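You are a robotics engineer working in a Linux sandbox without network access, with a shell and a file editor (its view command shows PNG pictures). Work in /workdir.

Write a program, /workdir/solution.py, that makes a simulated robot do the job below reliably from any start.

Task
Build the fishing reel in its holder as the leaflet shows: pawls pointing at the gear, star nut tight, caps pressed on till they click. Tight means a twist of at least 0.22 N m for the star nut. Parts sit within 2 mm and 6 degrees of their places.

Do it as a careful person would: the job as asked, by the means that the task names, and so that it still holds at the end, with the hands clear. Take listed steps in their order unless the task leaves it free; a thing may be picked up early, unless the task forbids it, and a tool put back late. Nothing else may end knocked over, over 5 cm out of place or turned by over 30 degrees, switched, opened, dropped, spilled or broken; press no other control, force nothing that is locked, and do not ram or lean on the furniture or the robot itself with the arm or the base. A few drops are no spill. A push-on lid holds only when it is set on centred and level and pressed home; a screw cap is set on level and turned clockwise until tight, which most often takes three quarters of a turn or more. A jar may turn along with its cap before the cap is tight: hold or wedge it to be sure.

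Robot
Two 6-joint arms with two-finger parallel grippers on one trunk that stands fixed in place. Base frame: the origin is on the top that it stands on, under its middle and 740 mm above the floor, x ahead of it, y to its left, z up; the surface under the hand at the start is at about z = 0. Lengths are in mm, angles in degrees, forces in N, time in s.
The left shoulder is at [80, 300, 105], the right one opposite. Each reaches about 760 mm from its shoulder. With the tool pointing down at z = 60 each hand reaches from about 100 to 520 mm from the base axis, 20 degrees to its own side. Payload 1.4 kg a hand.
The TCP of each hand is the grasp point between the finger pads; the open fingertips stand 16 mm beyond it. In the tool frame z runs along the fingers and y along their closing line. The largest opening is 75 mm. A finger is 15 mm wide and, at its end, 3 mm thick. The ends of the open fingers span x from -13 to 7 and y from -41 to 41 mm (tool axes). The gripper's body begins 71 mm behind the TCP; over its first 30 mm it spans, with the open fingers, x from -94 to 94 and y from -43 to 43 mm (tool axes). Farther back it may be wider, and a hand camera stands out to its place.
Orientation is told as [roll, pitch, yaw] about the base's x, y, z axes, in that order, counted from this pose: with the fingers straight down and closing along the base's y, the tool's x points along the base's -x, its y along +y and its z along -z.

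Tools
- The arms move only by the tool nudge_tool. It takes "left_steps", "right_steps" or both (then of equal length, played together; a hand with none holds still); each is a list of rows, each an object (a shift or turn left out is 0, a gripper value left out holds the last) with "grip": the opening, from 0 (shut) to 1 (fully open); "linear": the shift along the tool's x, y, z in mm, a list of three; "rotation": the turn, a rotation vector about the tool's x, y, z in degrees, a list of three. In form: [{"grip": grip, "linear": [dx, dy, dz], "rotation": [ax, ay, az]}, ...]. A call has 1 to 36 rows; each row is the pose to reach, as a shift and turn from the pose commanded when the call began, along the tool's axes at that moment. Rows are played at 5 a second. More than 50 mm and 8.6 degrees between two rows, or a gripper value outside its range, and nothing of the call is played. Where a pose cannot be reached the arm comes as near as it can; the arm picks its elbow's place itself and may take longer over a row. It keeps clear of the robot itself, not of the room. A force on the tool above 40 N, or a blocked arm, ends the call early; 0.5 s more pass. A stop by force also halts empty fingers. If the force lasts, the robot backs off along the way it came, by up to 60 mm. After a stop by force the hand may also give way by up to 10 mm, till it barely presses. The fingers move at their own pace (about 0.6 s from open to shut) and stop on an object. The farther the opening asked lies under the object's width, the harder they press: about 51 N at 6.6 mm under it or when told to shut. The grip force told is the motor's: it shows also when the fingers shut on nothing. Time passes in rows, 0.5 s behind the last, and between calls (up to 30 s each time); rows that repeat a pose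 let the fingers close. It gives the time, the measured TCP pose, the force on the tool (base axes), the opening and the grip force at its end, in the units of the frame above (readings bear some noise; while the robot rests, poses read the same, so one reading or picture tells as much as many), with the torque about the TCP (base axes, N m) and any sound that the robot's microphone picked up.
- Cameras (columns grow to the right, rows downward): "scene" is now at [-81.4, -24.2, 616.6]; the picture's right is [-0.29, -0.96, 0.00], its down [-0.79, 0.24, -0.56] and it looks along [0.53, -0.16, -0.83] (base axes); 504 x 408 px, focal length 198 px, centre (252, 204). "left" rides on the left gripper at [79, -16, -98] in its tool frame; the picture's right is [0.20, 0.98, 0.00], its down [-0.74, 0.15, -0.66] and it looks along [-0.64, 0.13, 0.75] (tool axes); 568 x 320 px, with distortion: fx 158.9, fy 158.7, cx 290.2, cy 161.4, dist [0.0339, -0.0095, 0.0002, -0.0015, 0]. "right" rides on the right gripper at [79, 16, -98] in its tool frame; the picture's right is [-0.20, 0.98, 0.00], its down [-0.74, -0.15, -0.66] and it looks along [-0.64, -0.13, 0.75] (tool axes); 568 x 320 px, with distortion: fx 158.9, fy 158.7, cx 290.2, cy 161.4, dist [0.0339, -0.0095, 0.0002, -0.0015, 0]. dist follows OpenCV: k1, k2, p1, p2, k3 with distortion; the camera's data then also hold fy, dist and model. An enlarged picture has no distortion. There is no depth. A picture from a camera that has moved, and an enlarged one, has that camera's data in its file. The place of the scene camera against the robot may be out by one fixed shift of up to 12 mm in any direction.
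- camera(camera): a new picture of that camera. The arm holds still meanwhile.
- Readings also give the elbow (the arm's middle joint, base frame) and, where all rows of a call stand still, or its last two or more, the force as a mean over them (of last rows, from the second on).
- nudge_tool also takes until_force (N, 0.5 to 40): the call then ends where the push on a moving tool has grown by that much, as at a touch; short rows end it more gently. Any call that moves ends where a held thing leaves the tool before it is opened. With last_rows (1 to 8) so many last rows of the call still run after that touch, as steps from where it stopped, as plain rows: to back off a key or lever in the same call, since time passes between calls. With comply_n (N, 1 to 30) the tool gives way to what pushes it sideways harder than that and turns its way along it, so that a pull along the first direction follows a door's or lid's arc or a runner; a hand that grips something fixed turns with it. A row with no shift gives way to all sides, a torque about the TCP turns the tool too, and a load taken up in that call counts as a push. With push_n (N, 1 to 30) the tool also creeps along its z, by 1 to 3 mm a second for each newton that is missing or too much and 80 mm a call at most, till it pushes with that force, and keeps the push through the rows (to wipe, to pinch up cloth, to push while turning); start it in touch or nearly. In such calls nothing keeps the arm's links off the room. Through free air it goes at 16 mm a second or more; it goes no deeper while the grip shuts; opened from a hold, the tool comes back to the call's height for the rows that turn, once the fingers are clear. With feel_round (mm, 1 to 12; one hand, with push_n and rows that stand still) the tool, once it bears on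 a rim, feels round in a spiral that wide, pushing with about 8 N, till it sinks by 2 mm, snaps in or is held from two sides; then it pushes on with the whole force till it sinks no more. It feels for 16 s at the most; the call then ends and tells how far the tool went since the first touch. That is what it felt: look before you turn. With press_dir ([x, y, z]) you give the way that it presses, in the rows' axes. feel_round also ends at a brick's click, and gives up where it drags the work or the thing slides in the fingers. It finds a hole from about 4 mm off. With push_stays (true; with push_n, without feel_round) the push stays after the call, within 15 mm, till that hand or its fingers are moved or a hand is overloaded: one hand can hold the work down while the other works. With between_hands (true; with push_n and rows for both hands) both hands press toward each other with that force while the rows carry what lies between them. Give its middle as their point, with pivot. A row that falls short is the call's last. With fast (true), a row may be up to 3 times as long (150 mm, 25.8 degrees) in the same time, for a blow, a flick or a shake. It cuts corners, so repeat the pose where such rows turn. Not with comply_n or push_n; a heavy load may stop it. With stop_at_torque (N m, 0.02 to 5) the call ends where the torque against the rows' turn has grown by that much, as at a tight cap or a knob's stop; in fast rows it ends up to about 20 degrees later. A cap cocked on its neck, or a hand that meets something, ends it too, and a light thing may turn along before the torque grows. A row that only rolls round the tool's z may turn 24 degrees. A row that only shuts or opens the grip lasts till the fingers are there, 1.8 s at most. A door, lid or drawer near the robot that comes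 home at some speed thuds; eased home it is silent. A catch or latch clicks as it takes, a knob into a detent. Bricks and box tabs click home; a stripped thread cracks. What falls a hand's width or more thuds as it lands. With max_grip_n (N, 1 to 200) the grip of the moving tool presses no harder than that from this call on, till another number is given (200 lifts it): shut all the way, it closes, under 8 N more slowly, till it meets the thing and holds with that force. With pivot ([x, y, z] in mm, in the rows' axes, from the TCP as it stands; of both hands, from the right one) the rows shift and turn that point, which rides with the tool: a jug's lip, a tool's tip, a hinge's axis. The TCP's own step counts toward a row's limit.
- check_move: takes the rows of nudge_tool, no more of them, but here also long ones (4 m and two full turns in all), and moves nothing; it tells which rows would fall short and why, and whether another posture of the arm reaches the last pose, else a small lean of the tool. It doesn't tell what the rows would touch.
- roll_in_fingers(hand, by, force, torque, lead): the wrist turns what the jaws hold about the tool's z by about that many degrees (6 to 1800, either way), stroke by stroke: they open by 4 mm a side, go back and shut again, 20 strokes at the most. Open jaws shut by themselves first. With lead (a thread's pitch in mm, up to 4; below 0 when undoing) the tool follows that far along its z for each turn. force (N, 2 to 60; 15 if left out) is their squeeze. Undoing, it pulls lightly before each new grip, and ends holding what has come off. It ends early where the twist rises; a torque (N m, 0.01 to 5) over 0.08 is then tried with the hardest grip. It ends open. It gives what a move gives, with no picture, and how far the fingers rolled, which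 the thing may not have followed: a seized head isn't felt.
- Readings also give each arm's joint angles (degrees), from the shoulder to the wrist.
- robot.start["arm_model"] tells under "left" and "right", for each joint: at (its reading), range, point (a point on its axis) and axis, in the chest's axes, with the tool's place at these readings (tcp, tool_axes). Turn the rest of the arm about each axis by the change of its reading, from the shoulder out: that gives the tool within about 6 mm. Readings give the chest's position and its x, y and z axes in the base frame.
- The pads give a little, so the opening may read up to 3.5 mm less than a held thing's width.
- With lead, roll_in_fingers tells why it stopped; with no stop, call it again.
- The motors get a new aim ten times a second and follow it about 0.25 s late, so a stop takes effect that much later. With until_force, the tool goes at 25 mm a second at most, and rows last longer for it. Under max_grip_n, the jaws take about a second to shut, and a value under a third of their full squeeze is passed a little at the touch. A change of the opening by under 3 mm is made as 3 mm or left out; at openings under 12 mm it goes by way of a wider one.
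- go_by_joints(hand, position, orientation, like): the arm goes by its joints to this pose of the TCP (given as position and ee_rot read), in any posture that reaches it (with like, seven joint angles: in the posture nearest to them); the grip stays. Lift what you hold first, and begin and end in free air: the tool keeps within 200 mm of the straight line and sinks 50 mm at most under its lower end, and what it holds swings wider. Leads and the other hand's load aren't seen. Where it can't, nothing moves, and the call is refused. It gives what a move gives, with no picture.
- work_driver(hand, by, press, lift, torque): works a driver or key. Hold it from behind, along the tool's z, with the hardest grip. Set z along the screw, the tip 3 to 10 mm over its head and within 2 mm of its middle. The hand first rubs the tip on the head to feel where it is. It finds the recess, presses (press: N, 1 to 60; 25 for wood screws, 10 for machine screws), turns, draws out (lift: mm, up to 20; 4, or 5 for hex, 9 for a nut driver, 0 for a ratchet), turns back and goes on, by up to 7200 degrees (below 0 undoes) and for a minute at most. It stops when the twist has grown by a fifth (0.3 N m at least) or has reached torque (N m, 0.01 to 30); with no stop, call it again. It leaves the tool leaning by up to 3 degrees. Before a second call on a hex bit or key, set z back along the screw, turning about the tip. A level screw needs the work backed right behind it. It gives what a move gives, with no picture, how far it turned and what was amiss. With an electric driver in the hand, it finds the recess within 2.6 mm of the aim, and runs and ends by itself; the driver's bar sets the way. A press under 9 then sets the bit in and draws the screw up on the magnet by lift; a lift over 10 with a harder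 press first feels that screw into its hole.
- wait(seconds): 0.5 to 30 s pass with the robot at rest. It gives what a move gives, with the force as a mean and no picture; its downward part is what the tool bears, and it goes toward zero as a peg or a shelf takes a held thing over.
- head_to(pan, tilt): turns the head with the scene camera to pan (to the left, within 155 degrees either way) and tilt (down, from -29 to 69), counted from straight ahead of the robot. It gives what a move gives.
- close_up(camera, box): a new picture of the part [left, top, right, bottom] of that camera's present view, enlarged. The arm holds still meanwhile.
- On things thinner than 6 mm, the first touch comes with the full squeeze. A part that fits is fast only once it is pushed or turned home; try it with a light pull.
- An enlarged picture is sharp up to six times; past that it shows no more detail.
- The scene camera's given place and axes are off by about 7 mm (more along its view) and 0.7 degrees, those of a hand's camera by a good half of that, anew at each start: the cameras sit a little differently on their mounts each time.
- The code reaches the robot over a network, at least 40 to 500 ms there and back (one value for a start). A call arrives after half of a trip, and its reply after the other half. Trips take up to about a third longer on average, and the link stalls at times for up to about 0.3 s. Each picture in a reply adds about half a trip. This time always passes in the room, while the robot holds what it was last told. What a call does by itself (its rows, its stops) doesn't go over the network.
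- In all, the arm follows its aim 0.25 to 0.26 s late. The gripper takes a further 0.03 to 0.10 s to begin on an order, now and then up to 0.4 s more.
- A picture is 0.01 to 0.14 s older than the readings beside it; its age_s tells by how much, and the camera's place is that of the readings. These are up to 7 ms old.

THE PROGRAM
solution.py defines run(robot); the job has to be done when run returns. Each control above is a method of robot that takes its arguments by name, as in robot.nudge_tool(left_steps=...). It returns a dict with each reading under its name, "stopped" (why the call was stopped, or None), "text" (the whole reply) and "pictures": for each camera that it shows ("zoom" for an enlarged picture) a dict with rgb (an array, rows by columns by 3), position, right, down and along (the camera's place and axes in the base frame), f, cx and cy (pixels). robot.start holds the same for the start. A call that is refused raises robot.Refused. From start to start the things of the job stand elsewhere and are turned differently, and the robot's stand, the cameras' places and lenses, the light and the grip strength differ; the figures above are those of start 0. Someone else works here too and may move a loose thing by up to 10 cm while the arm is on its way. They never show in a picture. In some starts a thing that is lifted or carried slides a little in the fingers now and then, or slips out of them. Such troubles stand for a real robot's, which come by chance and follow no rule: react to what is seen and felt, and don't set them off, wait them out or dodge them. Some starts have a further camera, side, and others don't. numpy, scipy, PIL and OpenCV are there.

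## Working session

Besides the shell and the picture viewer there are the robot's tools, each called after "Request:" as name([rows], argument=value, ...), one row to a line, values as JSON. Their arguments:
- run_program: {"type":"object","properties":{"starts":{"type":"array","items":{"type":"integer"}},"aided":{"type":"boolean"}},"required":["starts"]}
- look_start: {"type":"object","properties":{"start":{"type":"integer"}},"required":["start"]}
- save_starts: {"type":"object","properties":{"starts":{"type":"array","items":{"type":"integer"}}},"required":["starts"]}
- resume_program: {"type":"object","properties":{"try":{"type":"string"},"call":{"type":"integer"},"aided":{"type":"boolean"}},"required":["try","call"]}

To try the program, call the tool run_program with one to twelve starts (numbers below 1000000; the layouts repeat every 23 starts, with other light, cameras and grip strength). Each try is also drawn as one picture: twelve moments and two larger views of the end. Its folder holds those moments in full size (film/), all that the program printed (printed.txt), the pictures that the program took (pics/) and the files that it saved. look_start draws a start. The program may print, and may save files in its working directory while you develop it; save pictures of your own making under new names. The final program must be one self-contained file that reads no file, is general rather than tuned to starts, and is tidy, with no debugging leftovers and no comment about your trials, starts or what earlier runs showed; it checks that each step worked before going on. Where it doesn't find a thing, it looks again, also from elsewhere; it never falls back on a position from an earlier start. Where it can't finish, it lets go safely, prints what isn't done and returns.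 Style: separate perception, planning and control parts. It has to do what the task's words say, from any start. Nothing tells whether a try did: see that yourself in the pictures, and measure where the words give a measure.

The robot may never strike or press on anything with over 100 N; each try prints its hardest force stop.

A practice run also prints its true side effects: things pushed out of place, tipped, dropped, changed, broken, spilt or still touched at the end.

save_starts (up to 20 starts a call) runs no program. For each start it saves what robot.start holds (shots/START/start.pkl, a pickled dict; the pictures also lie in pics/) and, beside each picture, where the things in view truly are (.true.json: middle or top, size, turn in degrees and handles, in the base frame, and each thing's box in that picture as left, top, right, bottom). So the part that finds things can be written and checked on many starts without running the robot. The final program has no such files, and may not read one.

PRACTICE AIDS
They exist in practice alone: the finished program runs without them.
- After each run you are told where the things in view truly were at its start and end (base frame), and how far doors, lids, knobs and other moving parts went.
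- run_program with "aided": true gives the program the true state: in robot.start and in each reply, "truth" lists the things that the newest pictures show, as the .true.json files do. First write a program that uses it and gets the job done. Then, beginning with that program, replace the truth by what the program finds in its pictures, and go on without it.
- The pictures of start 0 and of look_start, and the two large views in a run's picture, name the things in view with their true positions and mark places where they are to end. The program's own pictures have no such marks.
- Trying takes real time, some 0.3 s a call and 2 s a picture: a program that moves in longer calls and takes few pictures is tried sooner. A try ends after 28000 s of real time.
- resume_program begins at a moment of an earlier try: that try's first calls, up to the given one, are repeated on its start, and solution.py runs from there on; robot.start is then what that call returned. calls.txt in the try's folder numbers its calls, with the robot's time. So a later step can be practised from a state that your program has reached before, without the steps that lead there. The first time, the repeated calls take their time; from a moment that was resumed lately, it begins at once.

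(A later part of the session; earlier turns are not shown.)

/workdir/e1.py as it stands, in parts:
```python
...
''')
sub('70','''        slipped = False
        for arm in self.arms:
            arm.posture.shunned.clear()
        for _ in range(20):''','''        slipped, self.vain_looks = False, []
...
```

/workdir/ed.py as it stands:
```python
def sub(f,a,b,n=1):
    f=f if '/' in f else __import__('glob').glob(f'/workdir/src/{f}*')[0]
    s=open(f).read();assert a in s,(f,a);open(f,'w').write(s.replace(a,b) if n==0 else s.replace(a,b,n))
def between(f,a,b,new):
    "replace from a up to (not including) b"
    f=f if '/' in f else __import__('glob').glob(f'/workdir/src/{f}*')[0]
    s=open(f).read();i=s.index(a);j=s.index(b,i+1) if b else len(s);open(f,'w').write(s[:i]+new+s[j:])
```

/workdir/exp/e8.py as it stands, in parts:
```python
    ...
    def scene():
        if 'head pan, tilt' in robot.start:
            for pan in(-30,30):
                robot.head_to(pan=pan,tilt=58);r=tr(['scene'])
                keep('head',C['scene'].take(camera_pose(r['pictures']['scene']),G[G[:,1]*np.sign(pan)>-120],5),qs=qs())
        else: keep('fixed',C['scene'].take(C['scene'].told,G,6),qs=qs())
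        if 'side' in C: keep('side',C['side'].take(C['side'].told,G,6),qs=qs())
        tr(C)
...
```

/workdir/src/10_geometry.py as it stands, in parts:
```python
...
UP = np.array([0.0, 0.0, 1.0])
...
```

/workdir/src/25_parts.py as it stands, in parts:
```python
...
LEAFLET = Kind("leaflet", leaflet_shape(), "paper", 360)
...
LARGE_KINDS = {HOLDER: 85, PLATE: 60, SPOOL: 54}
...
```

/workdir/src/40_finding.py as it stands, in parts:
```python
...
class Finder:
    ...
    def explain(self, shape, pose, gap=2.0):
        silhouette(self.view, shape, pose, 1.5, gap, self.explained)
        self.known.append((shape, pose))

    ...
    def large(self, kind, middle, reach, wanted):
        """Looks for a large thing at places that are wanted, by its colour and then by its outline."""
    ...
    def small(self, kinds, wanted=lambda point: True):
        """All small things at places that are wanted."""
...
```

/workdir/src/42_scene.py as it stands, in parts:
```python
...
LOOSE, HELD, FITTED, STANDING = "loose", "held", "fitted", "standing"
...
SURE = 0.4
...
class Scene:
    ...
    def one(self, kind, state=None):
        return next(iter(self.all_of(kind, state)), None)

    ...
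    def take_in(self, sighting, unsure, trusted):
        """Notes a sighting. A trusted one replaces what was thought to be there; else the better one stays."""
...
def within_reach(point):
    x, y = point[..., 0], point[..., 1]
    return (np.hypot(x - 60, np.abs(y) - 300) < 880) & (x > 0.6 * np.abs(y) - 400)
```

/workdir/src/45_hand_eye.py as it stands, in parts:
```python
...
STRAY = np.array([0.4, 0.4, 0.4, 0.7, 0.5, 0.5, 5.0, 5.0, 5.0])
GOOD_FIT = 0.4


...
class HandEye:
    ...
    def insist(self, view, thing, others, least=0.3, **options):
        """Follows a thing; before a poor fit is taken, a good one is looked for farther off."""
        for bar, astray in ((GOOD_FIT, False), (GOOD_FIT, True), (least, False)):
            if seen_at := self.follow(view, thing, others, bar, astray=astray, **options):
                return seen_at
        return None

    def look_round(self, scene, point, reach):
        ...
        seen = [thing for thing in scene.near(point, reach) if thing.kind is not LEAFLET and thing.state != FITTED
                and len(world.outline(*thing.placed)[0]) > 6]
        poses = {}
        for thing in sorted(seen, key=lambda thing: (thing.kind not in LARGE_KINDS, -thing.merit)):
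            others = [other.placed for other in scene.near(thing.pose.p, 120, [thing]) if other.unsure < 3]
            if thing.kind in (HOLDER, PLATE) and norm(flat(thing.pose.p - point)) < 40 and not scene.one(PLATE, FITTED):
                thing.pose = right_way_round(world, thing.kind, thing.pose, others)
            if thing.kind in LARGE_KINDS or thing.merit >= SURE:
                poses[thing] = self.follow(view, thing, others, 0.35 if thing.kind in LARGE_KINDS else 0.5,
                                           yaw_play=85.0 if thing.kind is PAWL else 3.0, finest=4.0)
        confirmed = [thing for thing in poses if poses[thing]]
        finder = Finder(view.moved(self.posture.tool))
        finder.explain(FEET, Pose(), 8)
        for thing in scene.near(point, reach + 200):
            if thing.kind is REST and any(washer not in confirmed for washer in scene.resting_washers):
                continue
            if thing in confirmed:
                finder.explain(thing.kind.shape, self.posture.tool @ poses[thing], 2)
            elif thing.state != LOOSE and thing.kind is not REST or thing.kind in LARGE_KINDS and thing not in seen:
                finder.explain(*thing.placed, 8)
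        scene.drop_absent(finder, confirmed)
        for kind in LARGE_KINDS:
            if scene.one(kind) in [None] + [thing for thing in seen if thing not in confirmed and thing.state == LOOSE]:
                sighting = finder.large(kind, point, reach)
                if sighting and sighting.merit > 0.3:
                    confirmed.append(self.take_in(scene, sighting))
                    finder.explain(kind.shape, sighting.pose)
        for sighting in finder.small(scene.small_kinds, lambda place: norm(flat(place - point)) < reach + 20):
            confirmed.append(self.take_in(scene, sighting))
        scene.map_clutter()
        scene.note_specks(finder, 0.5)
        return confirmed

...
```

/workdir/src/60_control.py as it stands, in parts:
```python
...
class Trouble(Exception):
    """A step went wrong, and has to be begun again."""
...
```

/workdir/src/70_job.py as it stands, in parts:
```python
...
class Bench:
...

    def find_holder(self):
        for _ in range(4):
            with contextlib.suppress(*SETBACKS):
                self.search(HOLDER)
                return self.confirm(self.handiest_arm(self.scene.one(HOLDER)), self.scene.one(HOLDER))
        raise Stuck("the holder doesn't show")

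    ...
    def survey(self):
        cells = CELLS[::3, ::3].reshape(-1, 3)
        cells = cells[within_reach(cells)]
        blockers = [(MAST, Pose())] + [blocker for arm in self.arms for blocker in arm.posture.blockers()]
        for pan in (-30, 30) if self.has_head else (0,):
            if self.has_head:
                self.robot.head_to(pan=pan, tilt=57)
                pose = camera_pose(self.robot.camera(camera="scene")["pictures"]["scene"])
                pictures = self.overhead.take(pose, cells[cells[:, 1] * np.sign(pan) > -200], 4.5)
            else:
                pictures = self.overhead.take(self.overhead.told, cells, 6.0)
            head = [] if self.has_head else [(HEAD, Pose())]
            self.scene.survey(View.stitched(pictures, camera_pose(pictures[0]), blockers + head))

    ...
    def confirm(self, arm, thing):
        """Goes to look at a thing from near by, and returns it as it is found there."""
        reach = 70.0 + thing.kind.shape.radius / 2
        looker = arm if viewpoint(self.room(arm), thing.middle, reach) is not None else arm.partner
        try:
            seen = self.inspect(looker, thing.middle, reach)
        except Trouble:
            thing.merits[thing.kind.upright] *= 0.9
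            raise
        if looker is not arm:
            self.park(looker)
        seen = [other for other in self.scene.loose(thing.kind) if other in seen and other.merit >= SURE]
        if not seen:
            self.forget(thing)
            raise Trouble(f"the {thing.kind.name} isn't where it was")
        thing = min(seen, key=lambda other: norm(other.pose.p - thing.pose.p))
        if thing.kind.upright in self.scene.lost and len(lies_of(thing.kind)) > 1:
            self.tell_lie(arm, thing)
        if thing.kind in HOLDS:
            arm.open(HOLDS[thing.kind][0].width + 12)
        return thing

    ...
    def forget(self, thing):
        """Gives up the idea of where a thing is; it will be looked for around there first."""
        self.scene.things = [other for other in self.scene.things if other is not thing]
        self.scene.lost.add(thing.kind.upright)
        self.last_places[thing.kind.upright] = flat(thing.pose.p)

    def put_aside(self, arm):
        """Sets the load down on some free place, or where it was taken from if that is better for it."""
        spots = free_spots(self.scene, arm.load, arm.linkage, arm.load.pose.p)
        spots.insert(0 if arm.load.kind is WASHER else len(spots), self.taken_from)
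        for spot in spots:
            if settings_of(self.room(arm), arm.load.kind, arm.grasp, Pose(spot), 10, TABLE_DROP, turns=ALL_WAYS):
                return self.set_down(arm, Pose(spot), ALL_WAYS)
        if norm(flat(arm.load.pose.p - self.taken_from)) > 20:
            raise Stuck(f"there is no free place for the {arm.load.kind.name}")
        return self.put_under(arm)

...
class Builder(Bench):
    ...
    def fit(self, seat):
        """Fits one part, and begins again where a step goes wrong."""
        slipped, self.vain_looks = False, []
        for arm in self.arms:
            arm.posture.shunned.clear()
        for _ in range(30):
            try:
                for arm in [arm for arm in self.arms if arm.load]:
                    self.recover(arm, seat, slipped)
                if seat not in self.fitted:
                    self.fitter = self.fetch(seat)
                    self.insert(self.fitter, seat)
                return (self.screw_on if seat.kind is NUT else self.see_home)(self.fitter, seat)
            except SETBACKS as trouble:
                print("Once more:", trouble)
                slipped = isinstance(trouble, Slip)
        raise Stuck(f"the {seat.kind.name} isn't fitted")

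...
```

```bash
cd /workdir && cat src/55_planning.py
```

```text
# ======================================================================================================
# Planning: how each part is held, where it goes, and how the arm gets there
# ======================================================================================================

PARKED, ASIDE = (100, 300, 215, 26), (0, 200, 205, 26)
OFF_FEET, OFF_MAST, OFF_SHOULDER, OFF_OTHER_ARM = 8.0, 10.0, 14.0, 26.0
STROKE_CLEARANCE = 22.0
CRAMPED_REACH, SHORTEST_STROKE_REACH, EASY_REACH = 200.0, 450.0, 640.0
UPRIGHT_LEANS = (10, 17, 3, 24, -8)
LEANS = UPRIGHT_LEANS + (31, 38, 44)
LONG_LEANS = LEANS + (47, 50, 54, 58, 62, 66, 70, -16, -24, -32)
RIGHTING_LEANS = (-34, -28, -22, 35, 41, 47)
DRAWN = (PAWL, GEAR, BEARING, PRESSURE_PLATE, SLEEVE, NUT, SPINDLE_CAP, HANDLE, HANDLE_CAP)
SLANT_LOOKS = (35, 75), (55, 110), (85, 145), (130, 150), (190, 170), (260, 200)
STEEP_LOOKS = (-35, 55), (-45, 85), (-10, 60), (20, 75)
ALL_WAYS = tuple(range(0, 360, 15))


class Hold:
    """A way to hold a kind: the hand's directions in the part's frame, the part's width between the fingers,
    the height of the fingertips' lowest corner on it, and the height of what they can touch first, if anything."""

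    def __init__(self, ways, width, height=0.0, floor=0.0, force=200.0):
        self.ways, self.width, self.height, self.floor, self.force = ways, width, height, floor, force

    def clearance(self, kind):
        """How far above its grip the hand is clear of the part."""
        return kind.shape.height - self.height + 10

    def tool(self, way, lean):
        """The tool's pose in the part's frame."""
        axes = tool_axes(way, lean)
        tips = 0.06 * lean * heading(way) + (self.height + 6.4 * abs(math.sin(math.radians(lean)))) * UP
        return Pose(tips - FINGERTIP * axes[:, 2], axes)


HOLDS = {
    PLATE: [Hold(ALL_WAYS, 12, 45, None), Hold(ALL_WAYS, 12, 60, None)],
    PAWL: [Hold(tuple(half + k for half in (0, 180) for k in (-24, -12, 0, 12, 24)), 14.8, 3.0)],
    GEAR: [Hold(tuple(11.25 + 22.5 * k for k in range(16)), 36.3)],
    BEARING: [Hold(ALL_WAYS, 24, 0.8)],
    SPOOL: [Hold(ALL_WAYS, 35.8, 23.65, 23.65)],
    WASHER: [Hold(ALL_WAYS, 34, -2.0, None, 12.0), Hold(ALL_WAYS, 34, force=12.0)],
    PRESSURE_PLATE: [Hold(ALL_WAYS, 34)],
    SLEEVE: [Hold(ALL_WAYS, 20)],
    NUT: [Hold(tuple(range(30, 360, 60)), 44, 1.5)],
    SPINDLE_CAP: [Hold(ALL_WAYS, 19, 1.5)],
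    HANDLE: [Hold(ALL_WAYS, 18, 9, None), Hold(ALL_WAYS, 18, 16, None)],
    HANDLE_CAP: [Hold(ALL_WAYS, 16, 1.5)],
    GUARD: [Hold((0, 180), 11.8, 28, None), Hold((90, 270), 45.6, 30, None)],
    LYING_GUARD: [Hold((0, 180), 45.6, 1.5)],
    UPENDED_GUARD: [Hold((0, 180), 50, 28, None)],
    LYING_PAWL: [Hold((0, 180), 16.5)],
    **{kind: [Hold((0, 180), kind.shape.height, kind.shape.height / 2 - 6)] for kind in LYING_ROUNDS},
    **{kind: [Hold(ALL_WAYS, 2 * kind.shape.radius, 3.0)] for kind in UPENDED_CAPS},
}
SPANNER_HOLD = Hold(tuple(range(0, 360, 60)), 38, -1.5)
PRESSING_GAPS = {PLATE: 0, PAWL: 10, GEAR: 17, BEARING: 16, SPOOL: 28, WASHER: 20, PRESSURE_PLATE: 20, SLEEVE: 15.5,
                 SPINDLE_CAP: 0, HANDLE: 11.5, HANDLE_CAP: 0, GUARD: 0}


class Seat:
    """A part's place on another thing. The part goes straight down onto it from the entry height,
    and may be let go up to the drop above it. A firm seat is a push fit."""

    def __init__(self, kind, base, x, y, z, entry, yaw=0.0, drop=0.0, firm=False):
        self.kind, self.base, self.pose = kind, base, Pose.upright(x, y, z, yaw)
        self.rise, self.drop, self.firm = entry - z, drop, firm


SEATS = [
    Seat(PLATE, HOLDER, 0, 0, HOLDER_TOP, 30),
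    Seat(PAWL, PLATE, PAWL_PIN, 0, 5.8, PAWL_PIN_TOP, 180, drop=2),
    Seat(PAWL, PLATE, -PAWL_PIN, 0, 5.8, PAWL_PIN_TOP, drop=2),
    Seat(GEAR, PLATE, 0, 0, 7.0, SPINDLE_TOP, drop=24),
    Seat(BEARING, PLATE, 0, 0, 16.0, SPINDLE_TOP, drop=12, firm=True),
    Seat(SPOOL, PLATE, 0, 0, 18.0, SPINDLE_TOP, 20),
    Seat(BEARING, PLATE, 0, 0, 46.0, SPINDLE_TOP, drop=12, firm=True),
    Seat(WASHER, PLATE, 0, 0, 54.0, SPINDLE_TOP, drop=7),
    Seat(PRESSURE_PLATE, PLATE, 0, 0, 57.0, SPINDLE_TOP, drop=3),
    Seat(SLEEVE, PLATE, 0, 0, 65.0, SPINDLE_TOP, drop=3),
    Seat(NUT, PLATE, 0, 0, 77.0, SPINDLE_TOP),
    Seat(SPINDLE_CAP, PLATE, 0, 0, 90.3, SPINDLE_TOP, firm=True),
    Seat(HANDLE, SPOOL, HANDLE_PIN, 0, 23.65, HANDLE_PIN_TOP, drop=3),
    Seat(HANDLE, SPOOL, -HANDLE_PIN, 0, 23.65, HANDLE_PIN_TOP, drop=3),
    Seat(HANDLE_CAP, SPOOL, HANDLE_PIN, 0, 49.0, HANDLE_PIN_TOP, firm=True),
    Seat(HANDLE_CAP, SPOOL, -HANDLE_PIN, 0, 49.0, HANDLE_PIN_TOP, firm=True),
    Seat(GUARD, PLATE, 0, GUARD_PINS, 5.8, GUARD_PIN_TOP),
]
STEPS = SEATS[:5] + SEATS[1:3] + SEATS[5:]  # the pawls are checked once more before the spool hides them
CLICKING = (SPINDLE_CAP, HANDLE_CAP)


class Grasp:
    """A hold with one direction and lean: the part's pose in the tool's frame, and the room on each side of it."""

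    def __init__(self, hold, way, lean, spare=6.0):
        self.hold, self.way, self.lean, self.spare = hold, way, lean, spare
        self.part = hold.tool(way, lean).inverse()

    @property
    def opening(self):
        return self.hold.width + 2 * self.spare


class Room:
    """The free room for one arm, among the things of the scene, the robot's mast and the rods of its other arm."""

    def __init__(self, scene, arm, other_arm, but=()):
        self.arm, self.posture = arm, arm.posture
        shapes = [thing.placed for thing in scene.things if thing.state != HELD and thing not in but]
        self.points = np.concatenate([pose(shape.cloud) for shape, pose in shapes] + [scene.clutter] + FEET.solids[0].cloud(6.0))
        self.tree = cKDTree(self.points)
        self.rods = [(MAST.solids[0], OFF_MAST)] + [(other_arm[0], OFF_SHOULDER)]
        self.rods += [(rod, OFF_OTHER_ARM) for rod in other_arm[1:]]

    def around_hand(self, tool, gap, above=-FAR, load=None):
        """The distance from the hand, and from its load, to the nearest point above some height."""
        points = self.points[self.tree.query_ball_point(tool((-10, 0, -45)), 150)]
        points = points[points[:, 2] > above]
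        back = np.concatenate([camera_shape(self.posture.linkage.sign).corners, hand_shape(round(gap)).corners])
        least = tool(back[back[:, 2] < -45])[:, 2].min()
        if len(points):
            local = tool.inverse()(points)
            shapes = [(hand_shape(round(gap)), local), (camera_shape(self.posture.linkage.sign), local)]
            shapes += [(load[0], load[1].inverse()(local))] if load else []
            least = min([least] + [shape.distances(inner).min() for shape, inner in shapes])
        return float(least)

    def around_arm(self, joints):
        rods = self.posture.linkage.links(joints + self.posture.errors[:6])
        least = min(min(rod.a[2], rod.b[2]) - rod.radius for rod in rods)
        for rod in rods:
            near = self.tree.query_ball_point((rod.a + rod.b) / 2, norm(rod.b - rod.a) / 2 + rod.radius + 20)
            least = min([least] + ([rod.distances(self.points[near]).min()] if near else []))
        return float(least)

    def off_robot(self, joints, gap=30.0, load=None):
        """How much farther the arm is from the rest of the robot, and from refused poses, than it has to be."""
        linkage = self.posture.linkage
        links, tool = linkage.links(joints), linkage.tool(joints)
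        hand = tool(hand_points(linkage.sign, 10 * round(gap / 10)))
        gaps = [OVER_FEET.distances(hand).min() - OFF_FEET]
        if load:
            hand = np.concatenate([hand, (tool @ load[1])(load[0].corners[::3])])
        points = np.concatenate([hand] + [link.a + shares(7) * (link.b - link.a) for link in links])
        radii = np.repeat([0.0] + [link.radius for link in links], [len(hand)] + [7] * len(links))
        gaps += [(rod.distances(points) - radii).min() - margin for rod, margin in self.rods]
        gaps += [rod.distances(hand).min() - OFF_SHOULDER for rod in (Capsule(flat(linkage.base), linkage.base, 45), links[0])]
        gaps += [norm(tool.p - pose.p) + 2 * tool.turn_to(pose) - 30 for pose in self.posture.shunned]
        return float(min(gaps))

    def admits(self, tool, gap):
        """Whether the robot allows a pose; it is asked only about those near to its body."""
        joints = self.posture.nearest_joints(tool)[0]
        return self.off_robot(joints, gap) > 60 or self.arm.may_reach(joints)

    def around(self, joints, gap, load=None):
        tool = self.posture.tool_at(joints)
        lowest = min(lowest_point(hand_shape(round(gap)), tool)[2], lowest_point(load[0], tool @ load[1])[2] if load else FAR)
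        return min(self.around_hand(tool, gap, load=load), self.around_arm(joints), 10 + self.off_robot(joints, gap, load), lowest)

    def effort(self, tool, least_room=3.0):
        """How awkward a pose is for the arm; infinite where it can't be taken."""
        joints, room = self.posture.nearest_joints(tool)
        apart = self.off_robot(joints) if room >= least_room else -FAR
        if apart < -12:
            return math.inf
        crowded = max(0.0, 30 - apart) / 8 + max(0.0, -apart) / 3
        return max(0.0, 10 - room) / 4 + abs(joints[4]) / 40 + (joints[5] / 100) ** 2 + crowded

    def tightness(self, tool, gap, wanted, least):
        """How cramped it is for a hand that comes straight down to a pose; infinite where it doesn't fit."""
        room = self.around_hand(tool, gap, lowest_point(hand_shape(round(gap)), tool)[2] + wanted / 2)
        if room < least or self.around_arm(self.posture.nearest_joints(tool)[0]) < 3:
            return math.inf
        return 3 * max(0.0, wanted - room) / wanted

    def route(self, goal, gap, load=None):
        """Joint angles to pass on the way to a goal, as low as is safe, or None if no way is free."""
        start, linkage = self.posture.read, self.posture.linkage
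        ends = [(self.posture.tool_at(joints), self.around(joints, gap, load)) for joints in (start, goal)]

        def leaving(joints, height, way):
            """Straight up, and then: no more, drawn in, tucked in, or swung to the front."""
            tool = self.posture.tool_at(joints)
            lifted = tool.raised(max(0.0, height - tool.p[2]))
            inward = max(0.0, linkage.reach_to(tool.p) - 220) * heading(linkage.direction_to(tool.p))
            up = self.posture.nearest_joints(lifted)[0]
            return [joints, up, (up, self.posture.nearest_joints(lifted.shifted(-inward))[0],
                                 linkage.station(joints[0] * linkage.sign, 175, max(height, 205), 26), up * [0.6, 1, 1, 1, 1, 1])[way]]

        def spare_room(path, bar):
            worst = FAR
            for a, b in zip(path, path[1:]):
                steps = 1 + int(norm(linkage.tool(a).p - linkage.tool(b).p) / 20 + np.abs(b - a).max() / 8)
                for joints in np.linspace(a, b, steps + 1)[1:]:
                    place = self.posture.tool_at(joints).p
                    needed = min([16.0] + [room - 2 + 0.3 * norm(place - tool.p) for tool, room in ends])
                    worst = min(worst, self.around(joints, gap, load) - needed)
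                    if worst < bar:
                        return worst
            return worst

        best, most = None, -9.0
        options = itertools.product((0, 70, 100, 135, 170, 210, 260), range(4), range(4))
        for height, out, back in sorted(options, key=lambda option: max(1, *option[1:])):
            path = leaving(start, height, out) + leaving(goal, height, back)[::-1]
            room, stations = spare_room(path, most), [b for a, b in zip(path, path[1:]) if np.abs(b - a).max() > 0.01]
            if room > most and self.arm.may_pass(stations):
                best, most = stations, room
            if most >= 0:
                break
        return best


def way_out(room):
    """Joint angles by which an arm leaves the pose that it starts in: away from what stands tall, up, and drawn in."""
    posture, linkage = room.posture, room.posture.linkage

    def stations(swing, back):
        swung = posture.tool.turned(rot_z(swing), linkage.base)
        direction = linkage.direction_to(swung.p)
        aside = swung.shifted((abs(swing) + 0.3 * back) * UP - back * heading(direction))
        lifted = Pose(flat(aside.p) + max(aside.p[2], 180) * UP, tool_axes(direction, 20))
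        return [posture.nearest_joints(tool)[0] for tool in (aside, lifted)] + [linkage.station(direction * linkage.sign, *ASIDE[1:])]

    def cost(option):
        path = [posture.read] + stations(*option)
        gaps = [min(room.around_hand(posture.tool_at(joints), posture.gap, CLUTTER_HEIGHT + 1), 35)
                for a, b in zip(path, path[1:]) for joints in np.linspace(a, b, 8)]
        return np.sum((35 - np.array(gaps)) ** 2) + 5 * abs(option[0]) + option[1]

    return stations(*min(itertools.product((0, -8, 8, -16, 16), (0, 50, 100)), key=cost))


def lowest_point(shape, pose):
    corners = pose(shape.corners)
    return corners[corners[:, 2].argmin()]


def grasps_of(room, thing, leans):
    """The grasps that an arm can take on a thing as it stands, each with its cost, the best first."""
    found = []
    for rank, hold in enumerate(HOLDS[thing.kind]):
        for way, lean in itertools.product(hold.ways, leans if thing.pose.p[2] + hold.height > -1 else ()):
            tool = thing.pose @ hold.tool(way, lean)
            cost = rank + abs(lean - 10) / 12 + room.effort(tool) + 0.3 * room.effort(tool.raised(hold.clearance(thing.kind)), 0.5)
            if cost < math.inf and thing.kind.shape.distances(hold.tool(way, lean)(fingertips(hold.width + 2))).min() > -0.5:
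                found.append((cost, Grasp(hold, way, lean)))
    return sorted(found, key=lambda item: item[0])


def fingertips(gap):
    return np.concatenate([piece for piece in hand_shape(round(gap)).pieces[:-2]])


def crowding(room, thing, grasp):
    """How cramped a grasp is. The fingers open less wide where that helps."""
    options = []
    for spare in (6.0, 3.5):
        cost = room.tightness(thing.pose @ grasp.part.inverse(), grasp.hold.width + 2 * spare, min(spare, 5.0), 1.5)
        options.append((cost + (6 - spare) / 2, spare))
        if cost == 0:
            break
    cost, grasp.spare = min(options)
    tools = ((thing.pose @ grasp.part.inverse()).raised(height) for height in (-3, grasp.hold.clearance(thing.kind)))
    return cost if cost < math.inf and all(room.admits(tool, grasp.opening) for tool in tools) else math.inf


def first_grasp(room, thing):
    """The best of all grasps on a thing that have room, or None."""
    return next((grasp for _, grasp in grasps_of(room, thing, LONG_LEANS) if crowding(room, thing, grasp) < math.inf), None)


def righting_grasp(room, thing):
    """The best of the grasps that leave the hand nearly a quarter turn to raise a tipped part by, or None."""
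    grasps = [(cost - abs(grasp.lean - 6.5) / 2, grasp) for cost, grasp in grasps_of(room, thing, RIGHTING_LEANS)
              if thing.kind.period < 360 or grasp.part.R[2, 0] < 0]
    grasps.sort(key=lambda item: item[0])
    return next((grasp for _, grasp in grasps if crowding(room, thing, grasp) < math.inf), None)


def raised_grasps(kind, grasp):
    """A held, tipped part as it is when the hand has pitched toward standing it up, the farthest first: kinds and grasps."""
    part = grasp.part
    if kind.period < 360:
        part = part @ Pose(R=rot_z(180 + bearing_of(part.R[2] * [1, kind.period == 0, 0])))
    for angle in range(90, 64, -4):
        raised, regrasp = kind.raised_by(angle), copy.copy(grasp)
        regrasp.part = part @ kind.inner @ raised.inner.inverse()
        yield raised, regrasp


class Setting:
    """How a held part is set down: its pose there, and how far above that the hand has to let go."""

    def __init__(self, turn, short, cost):
        self.turn, self.short, self.cost = turn, short, cost


def settings_of(room, kind, grasp, place, rise, drop, known=None, turns=None, slack=0.0):
    """The best way to set a held part straight down on a place from some height, or None. Slack lessens the margins."""
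    known = {} if known is None else known
    period = kind.period or 15
    options = []
    for turn in np.arange(0, 360, period) if turns is None else turns:
        key = (round(grasp.way + turn) % 360, grasp.lean, grasp.hold)
        if key not in known:
            tool = place @ Pose(R=rot_z(turn)) @ grasp.part.inverse()
            known[key] = (0.0, 0.5 * room.effort(tool, 3 - 2 * slack) + room.effort(tool.raised(rise + 8), 3 - 2 * slack))
            if known[key][1] < math.inf:
                shorts = np.linspace(0, drop, 1 + min(int(drop / 2), 5))
                costs = [short / 10 + max(room.tightness(tool.raised(short), grasp.hold.width + wider, 5.0, 1.5 - 1.5 * slack)
                                          for wider in (0, 7)) for short in shorts]
                known[key] = (shorts[np.argmin(costs)], known[key][1] + min(costs))
        options.append(Setting(turn, *known[key]))
    best = min(options, key=lambda setting: setting.cost)
    return best if best.cost < math.inf else None


def plan_move(room, thing, place, rise, drop, leans=LEANS, turns=None):
    """The best grasp that lets an arm take a thing and set it on a place: cost and grasp, or None."""
    best, known = None, {}
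    for cost, grasp in grasps_of(room, thing, leans):
        if best and cost + 0.5 > best[0]:
            break
        setting = settings_of(room, thing.kind, grasp, place, rise, drop, known, turns)
        if setting and (best is None or cost + setting.cost < best[0]):
            cost += setting.cost + crowding(room, thing, grasp)
            if cost < (best[0] if best else math.inf):
                best = (cost, grasp)
    return best


def plan_press(room, kind, place, rise):
    """The tool's pose with its fingertips on top of a part in its place, or None."""
    height, options = min(kind.shape.height, 36.0) if kind is SPOOL else kind.shape.height, []
    for way, lean in itertools.product(ALL_WAYS, LEANS):
        tool = place @ Hold((), 0, height).tool(way, lean).shifted(0.17 * np.sign(lean) * min(abs(lean), 24) * heading(way))
        options.append((abs(lean - 3) / 12 + room.effort(tool) + room.effort(tool.raised(rise)), tool))
    for cost, tool in sorted(options, key=lambda option: option[0]):
        if cost < math.inf and room.tightness(tool, PRESSING_GAPS[kind] + 3, 5.0, 1.5) < math.inf:
            return tool
    return None


class Stroke:
    """A pose of the shut hand on a thing, told from the thing's foot, and the shift that draws the thing along."""

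    def __init__(self, style, tool, shift):
        self.style, self.tool, self.shift = style, tool, shift

    def poses(self, thing):
        return [self.tool.shifted(thing.pose.p + share * self.shift) for share in (0, 0.5, 1)]


def dipped(axes, point):
    """The pose of the shut hand with some axes whose lowest corner is just under a point."""
    corners = fingertips(0)[fingertips(0)[:, 2] > 0] @ axes.T
    return Pose(point - UP - corners[corners[:, 2] < corners[:, 2].min() + 0.3].mean(0), axes)


def best_stroke(room, thing, options, with_thing):
    """Of some strokes with their costs, the best that has room for the hand, and for the thing if that is asked; or None."""
    for least, (cost, stroke) in itertools.product((6.0, 1.5), sorted(options, key=lambda option: option[0])):
        tools = stroke.poses(thing)
        load = (thing.kind.shape, tools[0].inverse() @ thing.pose) if with_thing else None
        if cost < math.inf and all(room.around_hand(tool, 0, load=load) > least and room.effort(tool) < math.inf
                                   and room.around_arm(room.posture.nearest_joints(tool)[0]) > 3 and room.admits(tool, 0)
                                   for tool in tools) and room.effort(tools[0].raised(STROKE_CLEARANCE), -FAR) < math.inf:
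            return stroke
    return None


def plan_stroke(room, thing, farthest=45.0, failed=()):
    """How an arm can draw a far thing nearer, or one at its foot away from there; or None. The hand lies on its side,
    with the fingertips behind the thing or in its bore. Styles of stroke that have failed are put last."""
    shape, linkage, options = thing.kind.shape, room.posture.linkage, []
    styles = {(shape.radius + 3, 90): 0, (shape.radius + 3, 66): 1.5, (3, 66): 2, (0, 66): 3, (3, 90): 5, (-3, 90): 7}
    for turn, lean, sign, style in itertools.product((0, -12, 12, -24, 24, -36, 36), range(40, 75, 2), (1, -1), styles):
        direction = linkage.direction_to(thing.pose.p) + turn + 180 * (linkage.reach_to(thing.pose.p) < CRAMPED_REACH)
        tool = dipped(tool_axes(direction, lean, sign * style[1]), style[0] * heading(direction) + shape.height * UP)
        cost = room.effort(tool.shifted(thing.pose.p)) + lean / 12 + styles[style] + 4 * failed.count(style)
        for share in (1, 0.5) if cost < math.inf else ():
            stroke = Stroke(style, tool, -share * farthest * heading(direction))
            ahead = thing.pose.p + stroke.shift + 8 * UP - np.outer((0, 25, 50), heading(direction - turn))
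            options.append((cost + 2 / share + max(0.0, 30 + shape.radius - room.tree.query(ahead)[0].min()) / 8, stroke))
    return best_stroke(room, thing, options, True)


def plan_freeing(room, thing):
    """How an arm can draw a thing away from what it lies against, with the fingertips on top of it or in its bore; or None."""
    shape, options = thing.kind.shape, []
    if thing.kind in LARGE_KINDS or thing.pose.p[2] > 1 or shape.distances(thing.pose.inverse()(room.points)).min() > 20:
        return None
    shift = max(35 * round_directions(16), key=lambda shift: room.tree.query(thing.middle + shares(4) * shift)[0].sum())
    for turn, lean in itertools.product(range(-90, 91, 15), (24, 31, 38, 44, 50)):
        tool = dipped(tool_axes(room.posture.linkage.direction_to(thing.pose.p) + turn, lean), (shape.height - 1) * UP)
        options.append((room.effort(tool.shifted(thing.pose.p)) + abs(lean - 31) / 12, Stroke(None, tool, shift)))
    return best_stroke(room, thing, options, False)


def free_swing(room, tool, about, gap):
    """How far the hand can turn clockwise about an upright axis."""
    for angle in range(0, 220, 10):
        turned = tool.turned(rot_z(-angle), about)
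        if room.effort(turned) + room.effort(turned.raised(12), 1.0) == math.inf or room.tightness(turned.raised(8), gap, 5.0, 1.5) == math.inf:
            return angle - 10
    return 210


def spanner_grasp(room, nut):
    """The grasp from which a hand can turn the nut farthest: that angle, and the grasp."""
    grasps = [Grasp(SPANNER_HOLD, way, 0) for way in SPANNER_HOLD.ways]
    swings = [(free_swing(room, nut.pose @ grasp.part.inverse(), nut.pose.p, 62), grasp) for grasp in grasps]
    return max(swings, key=lambda swing: swing[0])


def viewpoint(room, point, distance, hidden=lambda eye: 0.0, offsets=SLANT_LOOKS, gap=50.0):
    """Joint angles from which the hand's camera looks down on a point from about some distance, or None.

    A function tells which share of what is to be seen is hidden from a camera's place.
    """
    linkage = room.posture.linkage
    options = []
    for turn, lean, (back, height) in itertools.product((0, -25, 25, -50, 50, -80, 80, -110, 110), (5, 20, 35, 50), offsets):
        direction = linkage.direction_to(point) + turn
        tool = Pose(point - back * heading(direction) + height * UP, tool_axes(direction, lean))
        cost = room.effort(tool) + lean / 25 + abs(math.hypot(back, height) - distance) / 30
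        options.append((cost + (8 * hidden(tool(lens_of(linkage.sign))) if cost < math.inf else 0), tool))
    for cost, tool in sorted(options, key=lambda option: option[0]):
        joints = room.posture.nearest_joints(tool)[0]
        if cost == math.inf:
            break
        if min(room.around_hand(tool, gap), room.around_arm(joints), 12 + room.off_robot(joints, gap)) > 22 and room.admits(tool, gap):
            return joints
    return None


def steep_viewpoint(room, point):
    return viewpoint(room, point, 60.0, lambda eye: angle_between(eye - point, UP) / 60, STEEP_LOOKS)


def with_twins(kind, turns):
    """Some turns of a kind, with all those after which it looks the same."""
    return [turn + twin for turn in turns for twin in np.arange(0, 360, kind.period or 15)]


def free_spots(scene, thing, linkage, goal, reach=320.0, away_from=None):
    """Places on the bare table with room around them, at about some reach of an arm; the handiest first."""
    taken = ~ndimage.binary_closing(scene.bare, iterations=2) | scene.unknown | ~scene.on_table | (scene.off_things(CELLS) < 6)
    room = CELL * ndimage.distance_transform_edt(~taken) - thing.kind.shape.radius

    def distances(point):
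        return np.linalg.norm(CELLS - flat(point), axis=2)

    fitter = np.array([linkage.base[0], math.copysign(linkage.base[1], goal[1]), 0])
    cost = np.maximum(np.abs(distances(linkage.base) - reach) - 70, 0) + np.maximum(distances(fitter) - 450, 0)
    cost += 3 * np.maximum(55 - room, 0) + 0.1 * distances(goal) + 3 * np.maximum(170 - CELLS[..., 0], 0)
    if away_from is not None:
        cost += 4 * np.maximum(300 - distances(away_from), 0)
    cost[room < 8] = math.inf
    spots = []
    while len(spots) < 10 and cost.min() < 600:
        spots.append(CELLS.reshape(-1, 3)[cost.argmin()])
        cost[distances(spots[-1]) < 45] = math.inf
    return spots
```

```bash
cd /workdir && cat src/35_cameras.py; cat src/60_control.py; grep -n "LEAFLET" src/25_parts.py
```

```text
# ======================================================================================================
# Perception: taking pictures
# ======================================================================================================


class Camera:
    """Takes enlarged pictures of wanted places and joins them into one view."""

    def __init__(self, robot, name):
        self.robot, self.name = robot, name
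        picture = robot.start["pictures"][name]
        self.f, self.centre = float(picture["f"]), np.array([picture["cx"], picture["cy"]], float)
        self.size = np.array(picture["rgb"].shape[1::-1], float)
        self.bend = picture.get("dist", (0.0, 0.0))[:2]
        self.told = camera_pose(picture)

    def pixels(self, pose, points):
        """Where points lie in the plain picture; those out of sight are left out."""
        local = pose.inverse()(np.atleast_2d(points))
        plane = local[:, :2] / np.maximum(local[:, 2:], 1e-3)
        spread = np.minimum((plane ** 2).sum(1, keepdims=True), 4.0)
        pixels = self.f * plane * (1 + self.bend[0] * spread + self.bend[1] * spread ** 2) + self.centre
        return pixels[(local[:, 2] > 1) & np.all((pixels > 0) & (pixels < self.size), 1)]

    def boxes(self, pixels, zoom):
        """Boxes of one enlargement that together cover some pixels."""
        tile = self.size / zoom
        low, high = pixels.min(0), pixels.max(0)
        counts = np.maximum(np.ceil((high - low - 0.07 * tile) / (0.93 * tile)), 1).astype(int)
        first = (low + high - tile - (counts - 1) * 0.93 * tile) / 2
        boxes = []
        for index in itertools.product(range(counts[0]), range(counts[1])):
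            corner = np.clip(first + 0.93 * tile * index, 0, self.size - tile)
            if np.all((pixels >= corner) & (pixels <= corner + tile), 1).any():
                boxes.append([float(v) for v in (*corner, *(corner + tile))])
        return boxes

    def take(self, pose, points, zoom):
        """Enlarged pictures that show the points, from a camera that is at about this pose."""
        pixels = self.pixels(pose, points)
        boxes = self.boxes(pixels, zoom) if len(pixels) else []
        return [self.robot.close_up(camera=self.name, box=box)["pictures"]["zoom"] for box in boxes]

# ======================================================================================================
# Control: moving an arm
# ======================================================================================================

FULL_OPENING = 75.0
USUAL_TRAIL = np.array([0.2, 0.62, 0.38, 0.3, 0.43, 0.22])
MOST_SAG = np.array([0.15, 1.0, 1.0, 1.0, 0.4, 0.3])
JOINT_STIFFNESS = np.array([80.0, 80.0, 80.0, 10.0, 10.0, 10.0])


class Trouble(Exception):
    """A step went wrong, and has to be begun again."""


class Slip(Trouble):
    """The load has left the fingers."""


SETBACKS = (Trouble, ArithmeticError, ValueError, IndexError, cv2.error)  # a poor view may leave nothing to compute with


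class Arm:
    """Moves one arm. Friction makes each joint trail its aim, so the aim is put ahead by what was seen of that."""

    def __init__(self, robot, side):
        self.robot, self.side = robot, side
        self.posture = Posture(side, robot.start)
        self.linkage = self.posture.linkage
        self.eye = HandEye(robot, self.posture)
        self.aim = self.posture.read.copy()
        self.trail = USUAL_TRAIL * [[-1], [1]]
        self.aim_known, self.squeezing = True, False
        self.way_back, self.answers = [], {}
        self.push = 0.0
        self.clicks = 0
        self.reply = robot.start
        self.load = self.grasp = self.partner = None

    @property
    def tool(self):
        return self.posture.tool

    @property
    def gap(self):
        return self.posture.gap

    @property
    def parked(self):
        return bool(np.abs(self.posture.read - self.linkage.station(*PARKED)).max() < 6)

    def note(self, reply):
        self.reply = reply
        self.posture.note(reply)
        self.clicks += any(sound in reply["text"] for sound in ("click", "snap"))
        if self.load:
            self.load.pose = self.tool @ self.grasp.part

    def rows(self, aims, opening=None):
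        """Joint aims as rows, with turns that go on steadily past half a turn."""
        back, turn, rows = self.linkage.tool(self.aim).inverse(), np.zeros(3), []
        for step in (back @ self.linkage.tool(aim) for aim in aims):
            short = rotation_vector(step.R)
            turn = short if norm(short - turn) < 180 else short - 360 * unit(short)
            rows.append({"linear": step.p.tolist(), "rotation": turn.tolist()})
        if opening is not None:
            rows[0]["grip"] = float(np.clip(opening / FULL_OPENING, 0, 1))
        return {self.side + "_steps": rows}

    def verdict(self, stations):
        """What the robot says of a way through some joint readings, with the fingers as they stand; nothing moves."""
        aims = [self.aim] + [joints + self.trail.mean(0) for joints in stations]
        aims = np.concatenate([np.linspace(a, b, 1 + 35 // len(stations))[1:] for a, b in zip(aims, aims[1:])] + [aims[-1:]])
        try:
            return self.robot.check_move(**self.rows(aims))["text"]
        except self.robot.Refused:
            return ""

    def may_pass(self, stations):
        return not stations or "would meet" not in self.verdict(stations)

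    def may_reach(self, joints):
        """Whether the robot lets the arm stand like this, once the other arm is parked."""
        key = (*np.round(joints / 2), round(self.gap / 5), self.partner.parked)
        if key not in self.answers:
            text = self.verdict([joints])
            self.answers[key] = "no clear posture" not in text or "other arm" in text and not self.partner.parked
        return self.answers[key]

    def play(self, aims, opening=None, **options):
        """Plays rows of joint aims; tells whether all were played."""
        aims = np.clip(aims, LOWEST_JOINTS + 0.3, HIGHEST_JOINTS - 0.3)
        aims[:, 2] = np.maximum(aims[:, 2], FOREARM_BEND + 1)
        for batch in np.split(aims, range(36, len(aims), 36)):
            try:
                self.note(self.robot.nudge_tool(**self.rows(batch, opening), **options))
            except self.robot.Refused as refusal:
                raise Trouble(f"a move was refused: {refusal}") from None
            passed, self.aim = [self.aim, *batch], batch[-1]
            refused = re.search(r"as far as the arm can: row (\d+)", self.reply["text"])
            stopped = refused or self.reply["stopped"]
            if self.reply["stopped"]:
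                self.lose_aim()
                self.partner.lose_aim()
            elif refused:
                self.posture.shun(passed[int(refused[1])])
                self.lose_aim()
                self.find_aim(passed[max(int(refused[1]) - 2, 0)])
            if self.load and (self.gap < self.grasp.hold.width - 6 or "left the tool" in self.reply["text"]):
                raise Slip(f"the {self.load.kind.name} slipped out of the fingers")
            if stopped:
                return False
        return True

    def follow(self, path, opening=None, free=False, push=0.0, **options):
        """Goes through joint readings, pushing down with some force by the end.

        After a slow move through free air, it notes how far each joint trails.
        """
        self.find_aim()
        middle, half = self.trail.mean(0), (self.trail[1] - self.trail[0]) / 2
        lead, last, aims = np.clip((self.ahead - middle) / half, -1, 1), self.posture.read, []
        for joints, force in zip(path, np.linspace(self.push, push, len(path) + 1)[1:]):
            lead, last = np.clip(lead + (joints - last) / 0.06, -1, 1), joints
            aims.append(joints + middle + lead * half + self.bend(joints, force))
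        self.push = push
        done = self.play(self.in_steps(aims + aims[-1:]), opening, **options)
        if done and free and not push:
            surprise = np.clip(self.ahead - middle - lead * half, -0.3, 0.3) * (np.abs(lead) > 0.99)
            middle = np.clip(middle + 0.25 * surprise, -MOST_SAG, MOST_SAG)
            half = np.clip(half + 0.2 * surprise * lead, 0.4 * USUAL_TRAIL, 2.5 * USUAL_TRAIL)
            self.trail = middle + half * [[-1], [1]]
        return done

    @property
    def ahead(self):
        """How far the aim is ahead of the joints, apart from what the load and the push need."""
        return self.aim - self.posture.read - self.bend(self.posture.read, self.push)

    def bend(self, joints, push):
        """How far the aim has to be ahead of the joints for the hand to bear its load and push down with a force."""
        force = (self.load.kind.weight if self.load else 0.0) - push
        levers = np.degrees(self.linkage.twist(joints, self.linkage.tool(joints)((0, 0, 12)))[2]) / 1000
        return np.degrees(levers * force / JOINT_STIFFNESS)

    def in_steps(self, aims):
        """Puts in rows where two aims lie too far apart."""
        rows = [self.aim]
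        for aim in aims:
            for count in itertools.count(2):
                between = np.linspace(rows[-1], aim, count)
                poses = [self.linkage.tool(joints) for joints in between]
                if all(norm(a.p - b.p) < 46 and a.turn_to(b) < 8 for a, b in zip(poses, poses[1:])):
                    break
            rows += list(between[1:])
        return np.array(rows[1:])

    def travel(self, stations, pace=40.0):
        """Goes by the joints from station to station, slowing down at each."""
        path = [self.posture.read]
        for last, station in zip(path + stations, stations):
            poses = [self.linkage.tool(joints) for joints in np.linspace(last, station, 7)]
            rows = sum(max(norm(a.p - b.p) / pace, a.turn_to(b) / 7.0) for a, b in zip(poses, poses[1:]))
            if rows > 0.02:
                share = np.linspace(0, 1, 2 + math.ceil(1.25 * rows))[1:]
                share = share - np.sin(2 * math.pi * share) / (8 * math.pi)
                path += [last + part * (station - last) for part in share]
        done = self.follow(path[1:] or path)
        misses = np.abs(path - self.posture.read).max(1)
        self.way_back = path[misses.argmin()::-1]
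        if done and misses[-1] > 6:
            self.lose_aim()
        if not done or misses[-1] > 6:
            self.posture.shun(self.posture.read, path[-1])
            raise Trouble("the arm was stopped on its way")

    def slide(self, tool, pace=8.0, opening=None, free=True, push=0.0):
        """Takes the tool straight to a pose, by so many mm a row."""
        start = self.tool
        count = max(1, math.ceil(max(norm(tool.p - start.p) / pace, start.turn_to(tool) / 5)))
        shares_of_way = list(np.linspace(0, 1, count + 1)[1:-1]) + [1 - 0.3 / count] * (count > 1) + [1.0]
        return self.follow([self.posture.nearest_joints(start.toward(tool, share))[0] for share in shares_of_way],
                           opening, free and pace <= 10, push)

    def swing(self, tool, about, angle, push=0.0, **options):
        """Turns the tool from a pose about an upright axis."""
        angles = np.linspace(0, angle, 1 + math.ceil(abs(angle) / 7.5))[1:]
        path = [self.posture.nearest_joints(tool.turned(rot_z(a), about))[0] for a in angles]
        return not path or self.follow(path, push=push, **options)

    @property
    def twist(self):
        """The torque against a clockwise turn."""
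        return float(self.reply[self.side + "_ft_torque"][2])

    def settle(self, tool, point=(0, 0, FINGERTIP), within=0.45, tries=4):
        """Goes to a pose again and again, till a point of the tool lies right above or at its place; tells if it got near."""
        for attempt in range(tries + 2):
            miss = tool(point) - self.tool(point)
            near = norm(miss[:2]) < within + 2.5
            if near and (attempt >= tries or norm(miss[:2]) < within and abs(miss[2]) < max(within, 1.2)
                         and self.tool.turn_to(tool) < max(within, 0.8)):
                return True
            if attempt == tries:
                self.lose_aim()
            self.slide(tool)
        return norm(flat(tool(point) - self.tool(point))) < within + 2.5

    def lower(self, tool, step=9.0):
        """Sinks to a pose by short steps; tells whether nothing held the hand or its load up."""
        for _ in range(30):
            height = max(self.tool.p[2] - tool.p[2] - step, 0.0)
            self.slide(tool.raised(height), 5.0, free=False)
            if self.tool.p[2] - tool.p[2] - height > (3.5 if height == 0 else 0.6 * step):
                return False
            if height == 0:
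                return True
        return False

    def touch_down(self, tool, beyond=8.0):
        """Sinks through a pose till the hand or its load is held up; tells whether it was."""
        for depth in np.arange(2.5, beyond + 0.1, 2.0):
            if not self.slide(tool.raised(-depth), 4.0, free=False):
                break
            if self.tool.p[2] - (tool.p[2] - depth) > 1.7:
                return True
        return False

    def press(self, tool, firmest, beyond=3.0):
        """Goes down the line through a pose, pushing the harder the less it sinks, till it sinks no more or there is a click."""
        push, clicks = 0.0, self.clicks
        for _ in range(40):
            before = self.tool.p[2]
            if not self.slide(tool.raised(before - 6 - tool.p[2]), 3.0, free=False, push=push) or self.clicks > clicks:
                return
            sunk, off = before - self.tool.p[2], self.tool.p - tool.p
            if sunk < 0.4 and push >= firmest or off[2] < -beyond or norm(off[:2]) > 7:
                return
            push = min(push + max(5 - sunk, 0.0), firmest)

    def relax(self):
        """Aims the joints at where they are."""
        self.push = 0.0
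        self.play(self.in_steps(list(np.linspace(self.aim, self.posture.read + self.trail.mean(0), 3)[1:])))

    def open(self, opening):
        for _ in range(2):
            if self.squeezing or abs(self.gap - opening) > 2:
                self.squeezing = False
                self.play(np.array([self.aim] * 2), opening)

    def close(self, hold):
        """Shuts the fingers for a hold, and gives them time if they are slow; tells whether they stop at its width."""
        self.squeezing = True
        self.play(np.array([self.aim] * 3), 0.0, max_grip_n=hold.force)
        for _ in range(3):
            if self.gap > hold.width + 0.8:
                self.note(self.robot.wait(seconds=0.7))
        return -4.5 < self.gap - hold.width < 0.8

    def lose_aim(self):
        self.aim, self.aim_known, self.push = self.posture.read.copy(), False, 0.0

    def find_aim(self, joints=None):
        """After a stop the aim is not known exactly; an absolute move to where the hand is, or near by, sets it anew."""
        if not self.aim_known:
            joints = self.aim if joints is None else joints
            aim = self.linkage.tool(joints)
            axes = aim.R @ TOOL_DOWN
            angles = [bearing_of((axes[2, 2], axes[2, 1])), -math.degrees(math.asin(axes[2, 0])), bearing_of(axes[:, 0])]
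            with contextlib.suppress(self.robot.Refused):
                self.note(self.robot.go_by_joints(hand=self.side, position=aim.p.tolist(), orientation=angles,
                                                  like=list(self.reply[self.side + "_joint angles"])))
                self.aim, self.aim_known = joints, True
13:LEAFLET_TOP = 57.0
153:    board = [[(-210, y - 2, z), (210, y - 2, z), (210, y, z), (-210, y, z)] for y, z in ((-94.5, 0), (LEAFLET_TOP, 265))]
195:LEAFLET = Kind("leaflet", leaflet_shape(), "paper", 360)
```

```bash
cd /workdir && cat > e.py <<'EOF'
from ed import *
between('45',"        for kind in LARGE_KINDS:\n            if scene.one(kind) in [None]","        for sighting in finder.small(scene.small_kinds, lambda place",'''        for kind in LARGE_KINDS:
            known = scene.one(kind)
            missing = known is None or known in seen and known.state == LOOSE
            if known not in confirmed and (missing or known.merit < SURE):
                sighting = finder.large(kind, point, reach, scene.by_table)
                if sighting and sighting.merit > (0.3 if missing else known.merit):
                    confirmed.append(self.take_in(scene, sighting))
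                    finder.explain(kind.shape, sighting.pose)
''')
sub('45','''        for bar, astray in ((GOOD_FIT, False), (GOOD_FIT, True), (least, False)):
''','''        for bar, astray in [(GOOD_FIT, False), (GOOD_FIT, True), (least, False)] + [(FAIR_FIT, True)] * (thing.kind in LARGE_KINDS):
''')
sub('45','GOOD_FIT = 0.4\n','FAIR_FIT, GOOD_FIT = 0.35, 0.4\n')
sub('45','0.35 if thing.kind in LARGE_KINDS else 0.5','FAIR_FIT if thing.kind in LARGE_KINDS else 0.5')
sub('70','''    def find_holder(self):
        for _ in range(4):''','''    def find_holder(self):
        for _ in range(8):''')
sub('70','''        cells = cells[within_reach(cells)]
''','''        cells = cells[within_reach(cells)]
        cells = np.concatenate([cells, cells[(cells[:, 0] > 400) & (np.abs(cells[:, 1]) < 400)] + LEAFLET.shape.height * UP])
''')
sub('70','''        self.forget(thing)
        raise Trouble(f"the {seat.kind.name} can't be brought to its place")''','''        self.forget(thing)
        self.begin_afresh()
        raise Trouble(f"the {seat.kind.name} can't be brought to its place")''')
sub('70','''        slipped, self.vain_looks = False, []
        for arm in self.arms:
            arm.posture.shunned.clear()
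''','''        slipped = False
        self.begin_afresh()
''')
sub('70','''    def put_aside(self, arm):''','''    def begin_afresh(self):
        """Allows the poses and the looks again that were in vain."""
        self.vain_looks = []
        for arm in self.arms:
            arm.posture.shunned.clear()

    def put_aside(self, arm):''')
EOF
python3 e.py; sort -n v/l0.txt v/l1.txt | sed 's/ d0//g' | cut -c1-200; ls runs | grep ^043; cat f.sh tr.sh ctx.py
```

```text
 0 138 | h | 0.83  645   36  -47 | 0.89  646   35  -47 | 0.65  402 -209 | 0.61  188  -73 | None
 1 116 | h | 0.92  626 -238  -92 | 0.92  628 -238  -91 | 0.69  286 -180 | 0.71  142  -62 | 0.70  161 -623
 2  94 | h | 0.86  502 -106 -136 | 0.86  502 -107 -136 | 0.66  288  166 | 0.63  377  308 | 0.81  -78  -99
 3   3 | F | 0.92  625 -149  -89 d7 | 0.92  625 -150  -89 | 0.68  286 -182 | 0.64  172   52 | 0.64  439 -223
 3 141 | h | 0.92  629 -144  -88 | 0.95  629 -145  -88 | 0.66  286 -180 | 0.73  172   53 | 0.62  439 -222
 4 142 | h | 0.88  585  -71 -132 | 0.88  583  -71 -132 | 0.68  358  166 | 0.48  780  304 | 0.72  134   76
 5 143 | h | 0.89  671  -11  -46 | 0.91  669  -12  -46 | 0.68  402 -209 | 0.60  188 -127 | 0.62  508 -407
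 7  53 | F | 0.87  586  -63 -131 | 0.87  584  -63 -131 | 0.61  354  166 | None | 0.51  170  192
 8   8 | h | 0.94  612 -198  -88 | 0.94  613 -199  -88 | 0.65  287 -180 | 0.71  258   32 | 0.76  106 -468
 9  78 | F | 0.81  544 -115 -139 | 0.84  543 -116 -139 | 0.65  352  165 | 0.68  289  385 | 0.62  162   74
 9 124 | F | 0.77  539 -120 -139 | 0.77  543 -116 -139 | 0.65  352  164 | 0.69  288  384 | 0.60  163   74
043_start138
043_start141
043_start142
043_start143
043_start148
043_start151
043_start153
043_start154
043_start156
043_start157
043_start168
#!/bin/bash
# f.sh RUN from,to [width]
sed -n "$2p" /workdir/runs/$1/trace.txt | sed -E 's/\[ +/[/g; s/ +/ /g; s/\. / /g; s/\.\]/]/g; s/\.0,/,/g; s/\.0\)/)/g' | cut -c1-${3:-220}
#!/bin/bash
# tr.sh RUN [from-pattern] [lines]
f=$(ls -d /workdir/runs/$1/ | head -1)trace.txt
if [ -n "$2" ]; then sed -n "/$2/,\$p" $f; else cat $f; fi | sed -E 's/\[ +/[/g; s/ +/ /g; s/\. / /g; s/\.\]/]/g; s/\.0,/,/g; s/\.0\)/)/g' | cut -c1-${W:-200} | head -${3:-200}
import re,sys
def ctx(run,t,b,a=0,w=200,skip=()):
    L=open(f'/workdir/runs/{run}/trace.txt').read().split('\n');L=[l for l in L if not any(s in l for s in skip)]
    i=next(i for i,l in enumerate(L) if 'PRINT' in l and abs(float(l.split()[0])-t)<1.5);print('-----',run)
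    for l in L[i-b:i+a+1]: print(re.sub(r' +',' ',l)[:w])
if __name__=='__main__': ctx(sys.argv[1],*map(int,sys.argv[2:]))
```

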